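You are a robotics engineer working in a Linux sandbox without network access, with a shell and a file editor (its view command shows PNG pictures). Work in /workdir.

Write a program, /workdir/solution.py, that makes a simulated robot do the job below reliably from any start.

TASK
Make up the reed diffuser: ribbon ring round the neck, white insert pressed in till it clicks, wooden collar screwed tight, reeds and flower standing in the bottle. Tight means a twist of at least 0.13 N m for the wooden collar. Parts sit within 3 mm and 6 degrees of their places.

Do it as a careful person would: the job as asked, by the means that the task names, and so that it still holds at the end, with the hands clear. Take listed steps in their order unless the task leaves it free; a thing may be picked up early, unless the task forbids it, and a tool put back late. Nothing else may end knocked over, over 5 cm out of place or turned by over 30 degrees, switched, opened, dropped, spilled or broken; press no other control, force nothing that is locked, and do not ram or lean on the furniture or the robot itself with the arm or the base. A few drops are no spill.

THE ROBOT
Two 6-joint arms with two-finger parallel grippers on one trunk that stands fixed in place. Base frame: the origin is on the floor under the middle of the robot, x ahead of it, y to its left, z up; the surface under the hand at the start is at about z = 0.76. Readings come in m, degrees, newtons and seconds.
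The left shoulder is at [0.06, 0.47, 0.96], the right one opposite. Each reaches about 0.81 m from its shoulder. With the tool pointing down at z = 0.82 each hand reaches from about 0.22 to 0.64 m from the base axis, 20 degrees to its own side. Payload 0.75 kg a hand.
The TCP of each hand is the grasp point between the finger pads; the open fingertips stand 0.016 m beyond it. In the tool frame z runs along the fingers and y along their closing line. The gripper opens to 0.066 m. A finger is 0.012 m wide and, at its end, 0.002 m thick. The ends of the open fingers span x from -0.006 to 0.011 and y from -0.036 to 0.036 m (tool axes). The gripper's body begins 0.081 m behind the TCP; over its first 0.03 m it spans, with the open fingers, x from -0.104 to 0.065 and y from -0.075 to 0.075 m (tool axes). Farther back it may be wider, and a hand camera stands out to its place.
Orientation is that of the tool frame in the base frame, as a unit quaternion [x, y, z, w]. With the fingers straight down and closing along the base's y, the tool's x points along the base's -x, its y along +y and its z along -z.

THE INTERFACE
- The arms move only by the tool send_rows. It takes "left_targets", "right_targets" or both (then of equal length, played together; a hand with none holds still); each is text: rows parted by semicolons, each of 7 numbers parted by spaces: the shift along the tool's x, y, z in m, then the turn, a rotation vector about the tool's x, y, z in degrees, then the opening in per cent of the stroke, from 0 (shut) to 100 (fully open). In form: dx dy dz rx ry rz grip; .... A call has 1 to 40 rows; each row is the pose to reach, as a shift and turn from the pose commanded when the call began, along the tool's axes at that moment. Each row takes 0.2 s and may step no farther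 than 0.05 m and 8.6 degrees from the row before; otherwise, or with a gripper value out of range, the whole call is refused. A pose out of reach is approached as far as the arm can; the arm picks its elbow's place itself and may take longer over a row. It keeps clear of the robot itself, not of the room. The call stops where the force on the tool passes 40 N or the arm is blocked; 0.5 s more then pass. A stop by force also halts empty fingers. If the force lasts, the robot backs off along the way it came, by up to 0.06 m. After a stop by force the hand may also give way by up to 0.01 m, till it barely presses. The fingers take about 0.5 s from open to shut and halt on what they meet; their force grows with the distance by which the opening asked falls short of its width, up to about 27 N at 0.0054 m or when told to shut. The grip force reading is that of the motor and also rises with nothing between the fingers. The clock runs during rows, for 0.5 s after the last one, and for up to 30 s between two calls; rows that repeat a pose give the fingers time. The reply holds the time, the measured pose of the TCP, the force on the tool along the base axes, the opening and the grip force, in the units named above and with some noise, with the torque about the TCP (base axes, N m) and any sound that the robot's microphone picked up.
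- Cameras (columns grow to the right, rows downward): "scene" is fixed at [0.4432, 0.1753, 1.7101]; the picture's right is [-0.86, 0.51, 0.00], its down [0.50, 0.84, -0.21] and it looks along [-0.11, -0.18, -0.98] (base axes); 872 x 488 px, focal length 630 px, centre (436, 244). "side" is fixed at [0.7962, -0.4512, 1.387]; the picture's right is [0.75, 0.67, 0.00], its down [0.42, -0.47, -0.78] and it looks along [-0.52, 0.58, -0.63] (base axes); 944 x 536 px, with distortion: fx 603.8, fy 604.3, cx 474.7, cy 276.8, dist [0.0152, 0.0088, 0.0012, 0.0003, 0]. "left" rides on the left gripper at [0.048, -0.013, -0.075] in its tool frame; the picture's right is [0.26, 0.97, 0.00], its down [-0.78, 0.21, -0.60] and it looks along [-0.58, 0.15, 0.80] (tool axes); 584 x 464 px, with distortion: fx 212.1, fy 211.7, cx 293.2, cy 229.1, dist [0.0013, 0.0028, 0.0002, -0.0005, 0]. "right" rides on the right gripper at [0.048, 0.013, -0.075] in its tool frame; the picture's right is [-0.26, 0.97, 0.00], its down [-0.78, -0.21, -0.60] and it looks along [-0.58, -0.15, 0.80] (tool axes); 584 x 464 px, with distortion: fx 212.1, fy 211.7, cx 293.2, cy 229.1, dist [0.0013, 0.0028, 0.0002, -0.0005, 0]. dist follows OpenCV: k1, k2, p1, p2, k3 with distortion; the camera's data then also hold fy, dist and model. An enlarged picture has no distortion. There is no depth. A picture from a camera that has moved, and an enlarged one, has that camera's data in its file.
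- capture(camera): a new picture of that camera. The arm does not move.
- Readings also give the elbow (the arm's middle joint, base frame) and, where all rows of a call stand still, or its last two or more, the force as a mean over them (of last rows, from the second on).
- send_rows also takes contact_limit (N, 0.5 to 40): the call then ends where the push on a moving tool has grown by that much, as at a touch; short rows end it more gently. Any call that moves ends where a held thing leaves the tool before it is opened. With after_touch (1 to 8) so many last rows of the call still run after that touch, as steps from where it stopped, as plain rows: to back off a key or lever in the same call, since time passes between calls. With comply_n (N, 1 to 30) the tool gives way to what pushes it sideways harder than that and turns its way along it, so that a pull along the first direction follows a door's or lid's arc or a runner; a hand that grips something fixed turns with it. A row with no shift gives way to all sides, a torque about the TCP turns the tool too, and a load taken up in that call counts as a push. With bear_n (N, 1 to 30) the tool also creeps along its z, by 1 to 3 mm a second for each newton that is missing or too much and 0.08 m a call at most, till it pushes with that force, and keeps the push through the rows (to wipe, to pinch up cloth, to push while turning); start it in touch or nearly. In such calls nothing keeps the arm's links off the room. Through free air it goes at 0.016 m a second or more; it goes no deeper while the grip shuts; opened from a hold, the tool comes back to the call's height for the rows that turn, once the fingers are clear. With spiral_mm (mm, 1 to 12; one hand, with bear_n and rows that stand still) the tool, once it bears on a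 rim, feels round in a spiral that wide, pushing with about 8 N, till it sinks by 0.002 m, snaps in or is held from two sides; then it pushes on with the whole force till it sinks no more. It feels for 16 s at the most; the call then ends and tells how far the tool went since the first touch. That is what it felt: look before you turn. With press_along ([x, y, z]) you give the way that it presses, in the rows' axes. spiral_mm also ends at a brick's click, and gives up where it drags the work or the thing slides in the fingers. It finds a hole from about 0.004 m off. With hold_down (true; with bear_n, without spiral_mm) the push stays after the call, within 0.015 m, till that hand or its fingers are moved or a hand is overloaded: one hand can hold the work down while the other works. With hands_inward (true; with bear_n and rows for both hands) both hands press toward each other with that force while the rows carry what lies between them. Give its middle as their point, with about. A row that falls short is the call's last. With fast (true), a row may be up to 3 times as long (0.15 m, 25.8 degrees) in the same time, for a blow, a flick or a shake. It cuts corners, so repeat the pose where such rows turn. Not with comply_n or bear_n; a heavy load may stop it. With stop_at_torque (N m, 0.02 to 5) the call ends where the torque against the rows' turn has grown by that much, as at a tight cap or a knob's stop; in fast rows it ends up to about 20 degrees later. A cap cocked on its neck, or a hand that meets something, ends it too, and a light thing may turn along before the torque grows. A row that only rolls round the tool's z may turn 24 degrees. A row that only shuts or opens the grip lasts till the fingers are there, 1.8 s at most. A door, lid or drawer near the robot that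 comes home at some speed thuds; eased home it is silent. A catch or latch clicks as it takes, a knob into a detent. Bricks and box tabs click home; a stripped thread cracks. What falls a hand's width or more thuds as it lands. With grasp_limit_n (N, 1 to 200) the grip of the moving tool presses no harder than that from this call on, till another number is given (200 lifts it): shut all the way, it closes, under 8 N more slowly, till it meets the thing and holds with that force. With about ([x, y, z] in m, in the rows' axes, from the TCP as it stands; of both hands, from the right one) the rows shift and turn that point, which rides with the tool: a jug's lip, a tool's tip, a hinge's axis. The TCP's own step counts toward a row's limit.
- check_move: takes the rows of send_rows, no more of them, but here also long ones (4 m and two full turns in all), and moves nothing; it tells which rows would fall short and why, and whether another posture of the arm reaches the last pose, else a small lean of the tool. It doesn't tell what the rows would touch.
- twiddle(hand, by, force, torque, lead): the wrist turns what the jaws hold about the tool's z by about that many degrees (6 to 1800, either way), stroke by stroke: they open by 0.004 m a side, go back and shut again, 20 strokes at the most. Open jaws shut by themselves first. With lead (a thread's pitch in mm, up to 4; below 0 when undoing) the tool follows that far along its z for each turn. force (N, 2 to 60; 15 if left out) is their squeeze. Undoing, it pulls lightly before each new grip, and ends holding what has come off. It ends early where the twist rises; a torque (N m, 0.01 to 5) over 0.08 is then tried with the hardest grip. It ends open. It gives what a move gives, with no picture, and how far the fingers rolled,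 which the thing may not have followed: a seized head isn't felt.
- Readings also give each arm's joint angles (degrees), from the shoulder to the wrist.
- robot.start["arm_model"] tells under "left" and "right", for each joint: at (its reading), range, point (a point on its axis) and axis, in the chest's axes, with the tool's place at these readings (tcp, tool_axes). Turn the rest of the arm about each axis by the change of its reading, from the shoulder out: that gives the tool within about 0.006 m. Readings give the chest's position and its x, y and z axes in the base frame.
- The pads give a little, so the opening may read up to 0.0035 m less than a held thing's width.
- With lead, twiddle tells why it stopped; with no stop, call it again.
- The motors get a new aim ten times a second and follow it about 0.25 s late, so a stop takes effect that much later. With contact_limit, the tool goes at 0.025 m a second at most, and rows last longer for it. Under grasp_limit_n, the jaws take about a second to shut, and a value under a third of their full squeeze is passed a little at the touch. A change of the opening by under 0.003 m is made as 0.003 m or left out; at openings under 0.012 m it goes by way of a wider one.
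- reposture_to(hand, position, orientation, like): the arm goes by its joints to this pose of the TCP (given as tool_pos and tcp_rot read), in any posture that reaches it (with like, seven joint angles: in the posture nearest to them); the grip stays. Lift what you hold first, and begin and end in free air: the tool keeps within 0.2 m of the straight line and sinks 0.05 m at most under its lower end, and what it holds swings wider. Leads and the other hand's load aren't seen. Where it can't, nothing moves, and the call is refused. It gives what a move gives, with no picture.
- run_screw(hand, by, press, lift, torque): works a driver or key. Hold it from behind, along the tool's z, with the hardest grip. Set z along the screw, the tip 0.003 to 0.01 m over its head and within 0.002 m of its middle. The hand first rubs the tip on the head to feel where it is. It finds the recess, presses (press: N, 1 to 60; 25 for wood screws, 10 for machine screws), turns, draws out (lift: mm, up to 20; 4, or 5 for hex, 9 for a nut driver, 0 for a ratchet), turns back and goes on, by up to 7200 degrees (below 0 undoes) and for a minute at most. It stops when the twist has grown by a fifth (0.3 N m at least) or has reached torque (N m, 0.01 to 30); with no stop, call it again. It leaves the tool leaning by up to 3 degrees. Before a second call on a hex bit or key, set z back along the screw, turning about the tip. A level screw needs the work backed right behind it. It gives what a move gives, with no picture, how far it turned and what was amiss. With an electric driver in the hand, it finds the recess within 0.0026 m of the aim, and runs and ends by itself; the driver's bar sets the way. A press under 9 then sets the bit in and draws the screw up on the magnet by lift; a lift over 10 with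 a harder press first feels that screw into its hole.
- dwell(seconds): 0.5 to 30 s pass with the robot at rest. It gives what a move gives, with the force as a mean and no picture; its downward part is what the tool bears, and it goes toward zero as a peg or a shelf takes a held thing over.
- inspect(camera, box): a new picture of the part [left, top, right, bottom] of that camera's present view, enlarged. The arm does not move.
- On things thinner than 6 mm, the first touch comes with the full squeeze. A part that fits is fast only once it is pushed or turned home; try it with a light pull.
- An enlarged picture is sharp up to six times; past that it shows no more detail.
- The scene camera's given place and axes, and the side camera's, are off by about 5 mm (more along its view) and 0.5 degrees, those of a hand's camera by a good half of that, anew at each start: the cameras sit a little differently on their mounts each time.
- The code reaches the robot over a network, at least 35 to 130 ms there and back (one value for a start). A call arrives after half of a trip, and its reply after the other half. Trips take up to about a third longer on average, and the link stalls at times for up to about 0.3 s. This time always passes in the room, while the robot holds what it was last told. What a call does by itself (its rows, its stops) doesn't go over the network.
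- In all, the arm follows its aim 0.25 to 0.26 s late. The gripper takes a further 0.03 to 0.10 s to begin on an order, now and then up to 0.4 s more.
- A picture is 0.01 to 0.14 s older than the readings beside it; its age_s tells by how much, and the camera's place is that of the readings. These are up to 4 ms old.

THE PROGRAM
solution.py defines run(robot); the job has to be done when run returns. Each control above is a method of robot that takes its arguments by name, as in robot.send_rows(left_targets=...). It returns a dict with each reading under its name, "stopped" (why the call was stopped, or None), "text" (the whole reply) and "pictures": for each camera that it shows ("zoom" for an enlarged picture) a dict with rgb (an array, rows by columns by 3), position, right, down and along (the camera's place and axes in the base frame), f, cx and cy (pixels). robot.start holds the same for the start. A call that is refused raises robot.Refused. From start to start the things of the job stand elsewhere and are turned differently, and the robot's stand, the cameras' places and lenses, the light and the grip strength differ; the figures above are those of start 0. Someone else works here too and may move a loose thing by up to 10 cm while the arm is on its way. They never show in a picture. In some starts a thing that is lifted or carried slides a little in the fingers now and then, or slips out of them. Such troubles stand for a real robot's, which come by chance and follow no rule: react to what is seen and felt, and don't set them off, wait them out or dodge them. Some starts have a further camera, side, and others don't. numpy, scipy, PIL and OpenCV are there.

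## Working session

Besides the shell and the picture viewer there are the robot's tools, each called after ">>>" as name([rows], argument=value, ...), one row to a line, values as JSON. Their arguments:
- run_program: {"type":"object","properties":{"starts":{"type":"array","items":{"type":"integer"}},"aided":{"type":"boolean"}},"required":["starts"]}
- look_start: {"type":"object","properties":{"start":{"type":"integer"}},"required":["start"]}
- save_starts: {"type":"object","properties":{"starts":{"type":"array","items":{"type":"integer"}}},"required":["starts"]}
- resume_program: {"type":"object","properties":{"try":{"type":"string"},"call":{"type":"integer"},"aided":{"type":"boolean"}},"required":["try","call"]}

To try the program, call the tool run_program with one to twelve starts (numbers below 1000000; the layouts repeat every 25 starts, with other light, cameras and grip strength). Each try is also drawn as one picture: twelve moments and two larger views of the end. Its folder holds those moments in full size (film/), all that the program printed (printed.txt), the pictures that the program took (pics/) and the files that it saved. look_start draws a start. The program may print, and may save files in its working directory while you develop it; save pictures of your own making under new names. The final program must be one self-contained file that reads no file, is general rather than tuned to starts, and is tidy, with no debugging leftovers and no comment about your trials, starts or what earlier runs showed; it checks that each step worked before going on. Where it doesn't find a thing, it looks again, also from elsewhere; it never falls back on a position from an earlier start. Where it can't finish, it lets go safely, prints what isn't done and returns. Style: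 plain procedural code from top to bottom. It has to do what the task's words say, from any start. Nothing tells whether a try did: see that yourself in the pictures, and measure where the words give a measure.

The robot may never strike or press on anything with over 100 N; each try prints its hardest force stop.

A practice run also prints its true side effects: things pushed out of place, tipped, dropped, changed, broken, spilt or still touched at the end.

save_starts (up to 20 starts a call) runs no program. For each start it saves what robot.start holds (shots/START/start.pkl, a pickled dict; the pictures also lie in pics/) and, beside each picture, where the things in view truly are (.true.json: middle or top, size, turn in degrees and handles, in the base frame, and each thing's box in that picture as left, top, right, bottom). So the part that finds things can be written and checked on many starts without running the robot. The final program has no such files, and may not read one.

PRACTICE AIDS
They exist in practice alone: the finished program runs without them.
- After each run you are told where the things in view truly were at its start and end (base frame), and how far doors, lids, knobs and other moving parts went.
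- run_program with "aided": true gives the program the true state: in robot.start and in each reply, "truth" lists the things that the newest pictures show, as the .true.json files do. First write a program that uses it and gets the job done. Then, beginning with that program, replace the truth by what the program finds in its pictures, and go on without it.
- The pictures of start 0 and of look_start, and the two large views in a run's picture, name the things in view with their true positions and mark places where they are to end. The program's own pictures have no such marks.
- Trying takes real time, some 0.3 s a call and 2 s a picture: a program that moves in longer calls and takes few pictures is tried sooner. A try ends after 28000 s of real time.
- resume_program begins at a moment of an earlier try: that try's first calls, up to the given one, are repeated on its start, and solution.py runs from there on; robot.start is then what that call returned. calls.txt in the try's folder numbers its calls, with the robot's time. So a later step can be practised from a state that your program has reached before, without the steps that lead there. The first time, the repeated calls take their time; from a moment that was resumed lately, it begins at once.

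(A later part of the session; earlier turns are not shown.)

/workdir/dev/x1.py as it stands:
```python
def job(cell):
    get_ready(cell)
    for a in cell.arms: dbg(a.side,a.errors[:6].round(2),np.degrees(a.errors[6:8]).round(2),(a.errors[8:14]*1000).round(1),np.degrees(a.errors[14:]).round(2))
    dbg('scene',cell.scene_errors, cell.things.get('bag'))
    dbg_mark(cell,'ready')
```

```bash
cd /workdir && wc -l src/*.py dev/*.py && cat build.sh
```

```text
    81 src/p1_base.py
   311 src/p2_vision.py
   305 src/p3_arm.py
   140 src/p4_plan.py
   260 src/p5_map.py
   176 src/p6_parts.py
    69 src/p7_hold.py
    33 dev/aid.py
    24 dev/c1.py
    48 dev/c2.py
    53 dev/dbg.py
    22 dev/e1.py
    20 dev/e10.py
    16 dev/e2.py
    21 dev/e3.py
    27 dev/e4.py
    23 dev/e5.py
    36 dev/e6.py
    23 dev/e7.py
    12 dev/e8.py
    12 dev/e9.py
     3 dev/ed.py
    58 dev/kin.py
    49 dev/lib0.py
    15 dev/log.py
    10 dev/m1.py
    17 dev/m2.py
    19 dev/sheet.py
     7 dev/show.py
     5 dev/t1.py
    15 dev/t2.py
    14 dev/t3.py
    11 dev/t4.py
    53 dev/tools.py
     5 dev/x1.py
    14 dev/x10.py
    16 dev/x11.py
    30 dev/x12.py
    20 dev/x2.py
    12 dev/x3.py
    23 dev/x4.py
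    12 dev/x5.py
    20 dev/x6.py
     9 dev/x7.py
     8 dev/x8.py
     8 dev/x9.py
  2165 total
#!/bin/bash
# build.sh            -> full debug build;  build.sh x1 [cell.pkl] -> experiment dev/x1.py (optionally resumed from a saved cell); build.sh final
cd /workdir
if [ "$1" = final ]; then cat src/p*.py | grep -v '#DBG' > solution.py; exit; fi
cat src/p*.py dev/dbg.py > solution.py
if [ -n "$1" ] && [ "$1" != - ]; then cat dev/$1.py >> solution.py; fi
python - "$2" >> solution.py <<'PY'
import sys,base64,zlib,pickle,re
f=sys.argv[1]
if f:
    c=pickle.load(open(f,'rb'))
    import numpy as np
    for p in c.cameras.values(): p['rgb']=np.zeros_like(p['rgb'])
    print('_CELL=%r'%base64.b64encode(zlib.compress(pickle.dumps(c)))); print('_ST.calls=%s'%re.findall(r'_(\d+)\.pkl',f)[0])
else: print('_CELL=None')
print('''
def run(robot):
    import base64,zlib,traceback
    robot=dbg_wrap(robot)
    if _CELL: cell=_pk.loads(zlib.decompress(base64.b64decode(_CELL))); cell.robot=robot
    else: cell=make_cell(robot)
    try: job(cell)
    except Exception: dbg(traceback.format_exc()); print(traceback.format_exc()[-300:])
    dbg_end()''')
PY
```

```bash
cd /workdir && cat src/p1_base.py src/p3_arm.py
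```

```text
"""Make up the reed diffuser: ribbon ring, insert, collar, reeds and flower.

The scene camera maps the table, the hand cameras calibrate the arms and measure every
grasp and every fit, and each step is checked in pictures before the next one begins.
Lengths are in metres, angles in degrees, all in the base frame unless a name says otherwise.
"""
from types import SimpleNamespace as Record

import cv2
import numpy as np
from scipy.ndimage import gaussian_filter1d
from scipy.optimize import least_squares
from scipy.spatial.transform import Rotation

X, Y, Z = np.eye(3)
TABLE = 0.76

# Round parts as stacks of cylinders (radius, bottom, top), and the radii of their holes.
SHOULDER, MOUTH = 0.092, 0.118
STACK = {
    "ring": [(0.020, 0.0, 0.009)],
    "insert": [(0.0096, 0.0, 0.0004), (0.01003, 0.0004, 0.0105), (0.0126, 0.0105, 0.0109),
               (0.01296, 0.0109, 0.0122), (0.0125, 0.0122, 0.0127)],
    "collar": [(0.0195, 0.0, 0.024)],
    "bottle": [(0.0236, 0.001, 0.045), (0.024, 0.045, 0.089), (0.0215, 0.089, SHOULDER), (0.0128, SHOULDER, MOUTH)],
}
HOLE = {"ring": 0.0144, "insert": 0.007, "collar": 0.009}
BOW = np.array([[x, y, 0.0045] for x in np.arange(-0.018, 0.019, 0.003) for y in (-0.023, -0.025)])
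BLOCK = np.array([0.110, 0.090, 0.034])
REED_HOLES = [np.array([x, y, 0.0]) for x in (-0.038, 0.038) for y in (-0.026, 0.026)]
REED, STEM, HEAD, STICK_RADIUS = 0.190, 0.200, 0.036, 0.002


# ---------------------------------------------------------------- geometry

def norm(v):
    return np.linalg.norm(v, axis=-1)


def unit(v):
    return v / np.maximum(norm(v), 1e-12)[..., None]


def angle_between(a, b):
    return np.degrees(np.arccos(np.clip(np.sum(unit(a) * unit(b), axis=-1), -1, 1)))


def turn(axis, degrees):
    """Rotation matrices about the x, y or z axis (0, 1, 2), one for each angle."""
    a = np.radians(degrees)
    i, j = (axis + 1) % 3, (axis + 2) % 3
    m = np.zeros(np.shape(a) + (3, 3))
    m[..., axis, axis] = 1
    m[..., i, i] = m[..., j, j] = np.cos(a)
    m[..., j, i] = np.sin(a)
    m[..., i, j] = -m[..., j, i]
    return m


def spin(vector):
    """Rotation matrix of a rotation vector in radians."""
    return Rotation.from_rotvec(vector).as_matrix()


def swing(a, b):
    """The smallest rotation that takes direction a to direction b."""
    return spin(unit(np.cross(a, b)) * np.radians(angle_between(a, b)))


def heading(v):
    return np.degrees(np.arctan2(v[..., 1], v[..., 0]))


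def circle(radius, z, count=72):
    a = np.linspace(0, 2 * np.pi, count, endpoint=False)
    return np.stack([radius * np.cos(a), radius * np.sin(a), np.full(count, z)], axis=1)


def line(a, b, count):
    return a + np.linspace(0, 1, count)[:, None] * (b - a)



# ---------------------------------------------------------------- the arms

UPPER_ARM, FOREARM, HAND = np.array([0.0595, 0, 0.3]), 0.3, 0.1997
STROKE, FINGERTIP = 0.066, 0.016
# The joint ranges in use keep the elbow and the wrist away from their straight positions.
LOWEST, HIGHEST = np.array([-170, -80, 22, -170, 20, -170]), np.array([170, 68, 150, 170, 118, 170])
RAISE = np.array([0, -1.0, 0, 0, 0, 0])
# An arm's errors, by their usual size: joint offsets, lean and shift of its foot, shift and turn of its camera.
ARM_ERRORS = np.array([2.0, 1.2, 1.2, 3.0, 2.0, 2.5] + [0.008] * 2 + [0.003] * 3 + [0.0025] * 3 + [0.005] * 3)
NO_ERRORS = 0 * ARM_ERRORS


def make_arm(start, side):
    sign = 1 if side == "right" else -1
    arm = Record(side=side, mirror=np.array([sign, 1, 1, sign, 1, sign]), errors=NO_ERRORS.copy(),
                 shoulder=np.array([0.06, -0.47 * sign, 0.96]), grip=100.0, load=None, adrift=True)
    take_readings(arm, start)
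    eye, axes = camera_frame(start["pictures"][side])
    arm.mount = (eye - arm.read_place) @ arm.read_axes, arm.read_axes.T @ axes
    arm.aim = arm.joints
    return arm


def camera_frame(picture):
    axes = np.stack([picture["right"], picture["down"], picture["along"]], axis=1)
    return np.asarray(picture["position"]), Rotation.from_matrix(axes).as_matrix()


def take_readings(arm, reply):
    arm.joints = np.delete(reply[arm.side + "_joint angles"], 2)
    arm.read_place = np.array(reply[arm.side + "_tool_pos"])
    arm.read_axes = Rotation.from_quat(reply[arm.side + "_tcp_rot"]).as_matrix()
    arm.opening = reply[arm.side + "_opening"]
    arm.force = np.array(reply[arm.side + "_wrist_force"])


def links(arm, joints, errors=None):
    """Elbow, wrist, TCP and tool axes for joint readings, with the arm's known errors."""
    errors = arm.errors if errors is None else errors
    q = np.moveaxis((joints + errors[:6]) * arm.mirror, -1, 0)
    foot = spin([errors[6], errors[7], 0]) @ turn(2, q[0])
    fore = foot @ turn(1, q[1] + q[2])
    axes = fore @ turn(2, q[3]) @ turn(1, q[4]) @ turn(2, q[5])
    elbow = arm.shoulder + errors[8:11] + foot @ turn(1, q[1]) @ UPPER_ARM
    wrist = elbow + FOREARM * fore[..., 2]
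    return elbow, wrist, wrist + HAND * axes[..., 2], axes


def joints_for(arm, place, axes):
    """Joint readings that put the tool truly at these poses; nan where they are out of reach."""
    lean = spin([arm.errors[6], arm.errors[7], 0])
    wrist = (place - HAND * axes[..., 2] - arm.shoulder - arm.errors[8:11]) @ lean
    upper, crook = norm(UPPER_ARM), np.degrees(np.arctan2(UPPER_ARM[0], UPPER_ARM[2]))
    cosine = (norm(wrist) ** 2 - upper ** 2 - FOREARM ** 2) / (2 * upper * FOREARM)
    bend = np.arccos(np.where(np.abs(cosine) < 1, cosine, np.nan))
    rise = np.arctan2(norm(wrist[..., :2]), wrist[..., 2]) - np.arctan2(FOREARM * np.sin(bend), upper + FOREARM * cosine)
    q0, q1, q2 = heading(wrist), np.degrees(rise) - crook, np.degrees(bend) + crook
    m = np.swapaxes(lean @ turn(2, q0) @ turn(1, q1 + q2), -1, -2) @ axes
    hand = np.degrees([np.arctan2(m[..., 1, 2], m[..., 0, 2]), np.arccos(np.clip(m[..., 2, 2], -1, 1)),
                       np.arctan2(m[..., 2, 1], -m[..., 2, 0])])
    return np.stack([q0, q1, q2, *hand], axis=-1) * arm.mirror - arm.errors[:6]


def range_left(joints):
    """Degrees to the nearest end of a joint's range; below 0 where a posture can't be taken."""
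    return np.nan_to_num(np.minimum(joints - LOWEST, HIGHEST - joints).min(axis=-1), nan=-99)


def tool_axes(bearing, lean, roll=0.0):
    """Tool axes with the fingers down, then leaning toward a bearing; at roll 0 the camera trails."""
    return turn(2, bearing) @ turn(1, 180 - np.asarray(lean, float)) @ turn(2, roll)


def true_frame(arm, joints, place, axes, errors):
    """Where a frame that rides on the tool truly is, when it reads as place and axes."""
    read_place, read_axes = links(arm, joints, NO_ERRORS)[2:]
    true_place, true_axes = links(arm, joints, errors)[2:]
    change = true_axes @ np.swapaxes(read_axes, -1, -2)
    return true_place + (change @ (place - read_place)[..., None])[..., 0], change @ axes


def tool_pose(arm):
    return true_frame(arm, arm.joints, arm.read_place, arm.read_axes, arm.errors)


def camera_on_tool(arm, place, axes, errors):
    return place + axes @ (arm.mount[0] + errors[11:14]), axes @ spin(errors[14:17]) @ arm.mount[1]


def exact_joints(arm):
    """The joint readings, refined by the finer reading of the tool's pose."""
    joints = joints_for(arm, *tool_pose(arm))
    return joints if np.all(np.abs(joints - arm.joints) < 1) else arm.joints


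def carried(arm, pose=None):
    """The thing in a hand, in the base frame."""
    place, axes = pose or tool_pose(arm)
    return Record(name=arm.load.name, place=place + axes @ arm.load.place, axes=axes @ arm.load.axes)


def hold(arm, thing):
    place, axes = tool_pose(arm)
    arm.load = Record(name=thing.name, place=(thing.place - place) @ axes, axes=axes.T @ thing.axes)


# ---------------------------------------------------------------- moving

def note_reply(cell, arm, reply, moved_aim=False):
    """Take a reply's readings. Stops and self-guided calls leave the commanded pose unknown."""
    for each in cell.arms:
        take_readings(each, reply)
    if reply["stopped"] or moved_aim:
        arm.aim, arm.adrift = arm.joints, True
    dbg_reply(cell, arm, reply)  #DBG
    return reply


def send(cell, arm, path, **options):
    """Play a list of joint postures, one for each row."""
    for first in range(0, len(path), 40):
        part = np.array(path[first:first + 40], float)
        origin, frame = links(arm, arm.aim, NO_ERRORS)[2:]
        places, axes = links(arm, part, NO_ERRORS)[2:]
        rows = np.c_[(places - origin) @ frame, Rotation.from_matrix(frame.T @ axes).as_rotvec(degrees=True),
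                     np.full(len(part), arm.grip)]
        text = ";".join(" ".join(f"{value:.6f}" for value in row) for row in rows)
        reply = cell.robot.send_rows(**{arm.side + "_targets": text}, **options)
        arm.aim = part[-1]
        if note_reply(cell, arm, reply, "bear_n" in options)["stopped"]:
            break
    return reply


def paced(arm, corners, pace=1.0):
    """Rows along a joint path that ease in and out at each corner."""
    rows = []
    for a, b in zip(corners, corners[1:]):
        fine = line(a, b, 60)
        places, axes = links(arm, fine, NO_ERRORS)[2:]
        turns = np.degrees(Rotation.from_matrix(np.swapaxes(axes[:-1], 1, 2) @ axes[1:]).magnitude())
        effort = np.max([norm(np.diff(places, axis=0)) / 0.042, turns / 8, np.abs(np.diff(fine, axis=0)).max(1) / 10], 0)
        effort = np.r_[0, np.cumsum(effort + 1e-9)] / pace
        speeds = np.array([0.4])
        while speeds.sum() < effort[-1]:
            count = np.arange(1, len(speeds) + 2)
            speeds = np.minimum(1, 0.4 * np.minimum(count, count[::-1]))
        shares = np.interp(np.cumsum(speeds) / speeds.sum() * effort[-1], effort, np.linspace(0, 1, 60))
        rows += [a + share * (b - a) for share in shares]
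    return rows


def follow(cell, arm, path, **options):
    reply = send(cell, arm, path, **options)
    if reply["stopped"]:
        raise RuntimeError(f"the {arm.side} hand was {reply['stopped']}")


def shift_joints(cell, arm, change, pace=0.6):
    follow(cell, arm, paced(arm, [arm.aim, arm.aim + change], pace))


def straight(arm, shift, step):
    """The rows that shift the commanded pose along a straight line, as far as it is in reach."""
    place, axes = links(arm, arm.aim)[2:]
    path = joints_for(arm, line(place, place + shift, int(norm(shift) / step) + 2)[1:], axes)
    return path[np.cumprod(range_left(path) > -4, dtype=bool)]


def slide(cell, arm, shift, step=0.012):
    path = straight(arm, shift, step)
    if len(path):
        follow(cell, arm, path)


def anchor(cell, arm):
    """Give the arm an absolute command in free air, so that its commanded pose is known again."""
    place, axes = links(arm, arm.aim, NO_ERRORS)[2:]
    try:
        reply = cell.robot.reposture_to(hand=arm.side, position=place.tolist(), like=np.insert(arm.aim, 2, 0).tolist(),
                                        orientation=Rotation.from_matrix(axes).as_quat().tolist())
    except cell.robot.Refused:
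        return
    arm.adrift = False
    note_reply(cell, arm, reply)


def set_grip(cell, arm, width, force=200):
    arm.grip = float(np.clip(100 * width / STROKE, 0, 100))
    send(cell, arm, [arm.aim], grasp_limit_n=force)


def landing(arm, joints, point, height):
    """The posture in which the shoulder alone has brought a point of the tool to a height."""
    for _ in range(4):
        places, axes = links(arm, np.array([joints, joints + RAISE]))[2:]
        here, above = (places + axes @ point)[:, 2]
        joints = joints + RAISE * (height - here) / (above - here)
    return joints


def point_at(arm, joints, point):
    place, axes = links(arm, joints)[2:]
    return place + axes @ point


def stroke(cell, arm, change, moving):
    """Correct some joints by backing them off and bringing them in from the same side as always.

    Friction makes small moves erratic, but a stroke of a few degrees always ends equally short.
    """
    back = np.array([2.0, 2.5, 3.5, 2.0, 2.0, 2.0]) * moving
    heights = links(arm, arm.aim + np.eye(6))[2][:, 2] - links(arm, arm.aim)[2][2]
    back *= np.where(heights > 0.0005, 1, -1)
    goal = arm.aim + change
    out = paced(arm, [arm.aim, goal + back], 2.0 if np.abs(change).max() < 1 and moving[1] == 0 else 1.0)
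    follow(cell, arm, out + out[-1:] + ([goal + back / 2] if moving[:3].any() else []) + [goal])


def line_up(cell, arm, point, place, axes, tolerance, skew=1.5):
    """Set the joints so that lowering the shoulder alone brings the tool to axes and its point to place."""
    goal = joints_for(arm, place - axes @ point, axes)
    if range_left(goal) < -6:
        raise RuntimeError(f"the {arm.side} hand can't reach far enough")
    for attempt in range(30):
        joints = landing(arm, exact_joints(arm), point, place[2])
        miss = place - point_at(arm, joints, point)
        twist = np.degrees(Rotation.from_matrix(axes @ links(arm, joints)[3].T).as_rotvec())
        askew = norm(twist * [1, 1, 0.3]) > skew * (1 + attempt / 10)
        dbg("   line_up", np.round(miss * 1000, 1), np.round(twist, 1))  #DBG
        if norm(miss) < tolerance * (1 + attempt / 30) and not askew:
            return attempt
        if askew or norm(miss) > 0.004:
            moving = np.array([1, 0, 1, 1, 1, 1])
            stroke(cell, arm, (goal - joints) * moving, moving)
        else:
            used = np.eye(6)[[1, 3, 4]]
            slopes = point_at(arm, joints + used, point) - point_at(arm, joints, point)
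            change = np.linalg.solve(slopes @ slopes.T + 1e-7 * np.eye(3), slopes @ miss) @ used
            moving = np.array([0, 0, 0, 1, 1, 0])
            stroke(cell, arm, change * moving * (0.4 + 0.6 * ramp(norm(miss), 0.001, 0.003)), moving)
    raise RuntimeError(f"the {arm.side} hand doesn't settle")


def lower(cell, arm, point, height, slack=0.0015, most=0.012):
    """Lower a point of the tool to a height with the shoulder alone, which keeps it on a true arc.

    Gives up, and returns False, once the command lies by most beyond where the tool has got to.
    """
    lag = point_at(arm, exact_joints(arm), point)[2] - point_at(arm, arm.aim, point)[2]
    for _ in range(25):
        joints = exact_joints(arm)
        here = point_at(arm, joints, point)[2]
        if here < height + slack:
            return True
        if here - point_at(arm, arm.aim, point)[2] > max(lag, 0.003) + most:
            break
        drop = max(here - height - 0.006, min(0.7 * (here - height), 0.004), 0.0015)
        shift_joints(cell, arm, landing(arm, joints, point, here - drop) - joints, 0.4)
    return False


def trail(arm, point):
    """How far a point of the tool stands above its commanded place."""
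    return point_at(arm, exact_joints(arm), point)[2] - point_at(arm, arm.aim, point)[2]


def level_change(arm, point, shift):
    """The change of the waist and wrist joints that shifts a point of the tool sideways."""
    joints, used = exact_joints(arm), np.eye(6)[[0, 3, 4]] * [[0.5], [1], [1]]
    slopes = point_at(arm, joints + 0.1 * used, point) - point_at(arm, joints, point)
    return 0.1 * np.linalg.solve(slopes @ slopes.T + 5e-9 * np.eye(3), slopes @ (shift * [1, 1, 0])) @ used


def come_down(cell, arm, point, height):
    """Rise a little and come down to a height. Gives the trails, lower and upper, between which friction holds the arm."""
    start = max(point_at(arm, exact_joints(arm), point)[2], height)
    follow(cell, arm, paced(arm, [arm.aim, landing(arm, arm.aim, point, start + 0.04)], 0.5))
    least = trail(arm, point)
    follow(cell, arm, paced(arm, [arm.aim, landing(arm, arm.aim, point, height + 0.012)], 0.5))
    follow(cell, arm, paced(arm, [arm.aim, landing(arm, arm.aim, point, height - trail(arm, point))], 0.3))
    return np.array([least, trail(arm, point)])


def creep(cell, arm, point, target, trails, tolerance=0.0004):
    """Let a point of the tool creep to a target, pushing too lightly to make the joints jump.

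    Returns False where something keeps it from getting to the target's height.
    """
    heights, arrived = [], False
    while not arrived and len(heights) < 90:
        here = point_at(arm, exact_joints(arm), point)
        miss = target - here
        heights.append(here[2])
        arrived = abs(miss[2]) < 0.0002 and norm(miss[:2]) < tolerance * (1 + len(heights) / 30)
        stalled = len(heights) > 4 and abs(miss[2]) > 0.0006 and (here[2] - heights[-4]) * np.sign(miss[2]) < 0.00015
        push = 0 if arrived or stalled else np.clip(miss[2] / 0.0005, -1, 1) * 0.3 * np.ptp(trails)
        aim = arm.aim + level_change(arm, point, 0.35 * miss) * (push != 0)
        dbg("   creep", np.round(miss * 1000, 1), arm.force[2])  #DBG
        follow(cell, arm, [landing(arm, aim, point, here[2] + push - trails.mean())] * (4 if push else 1))
        if stalled:
            break
    return arrived
```

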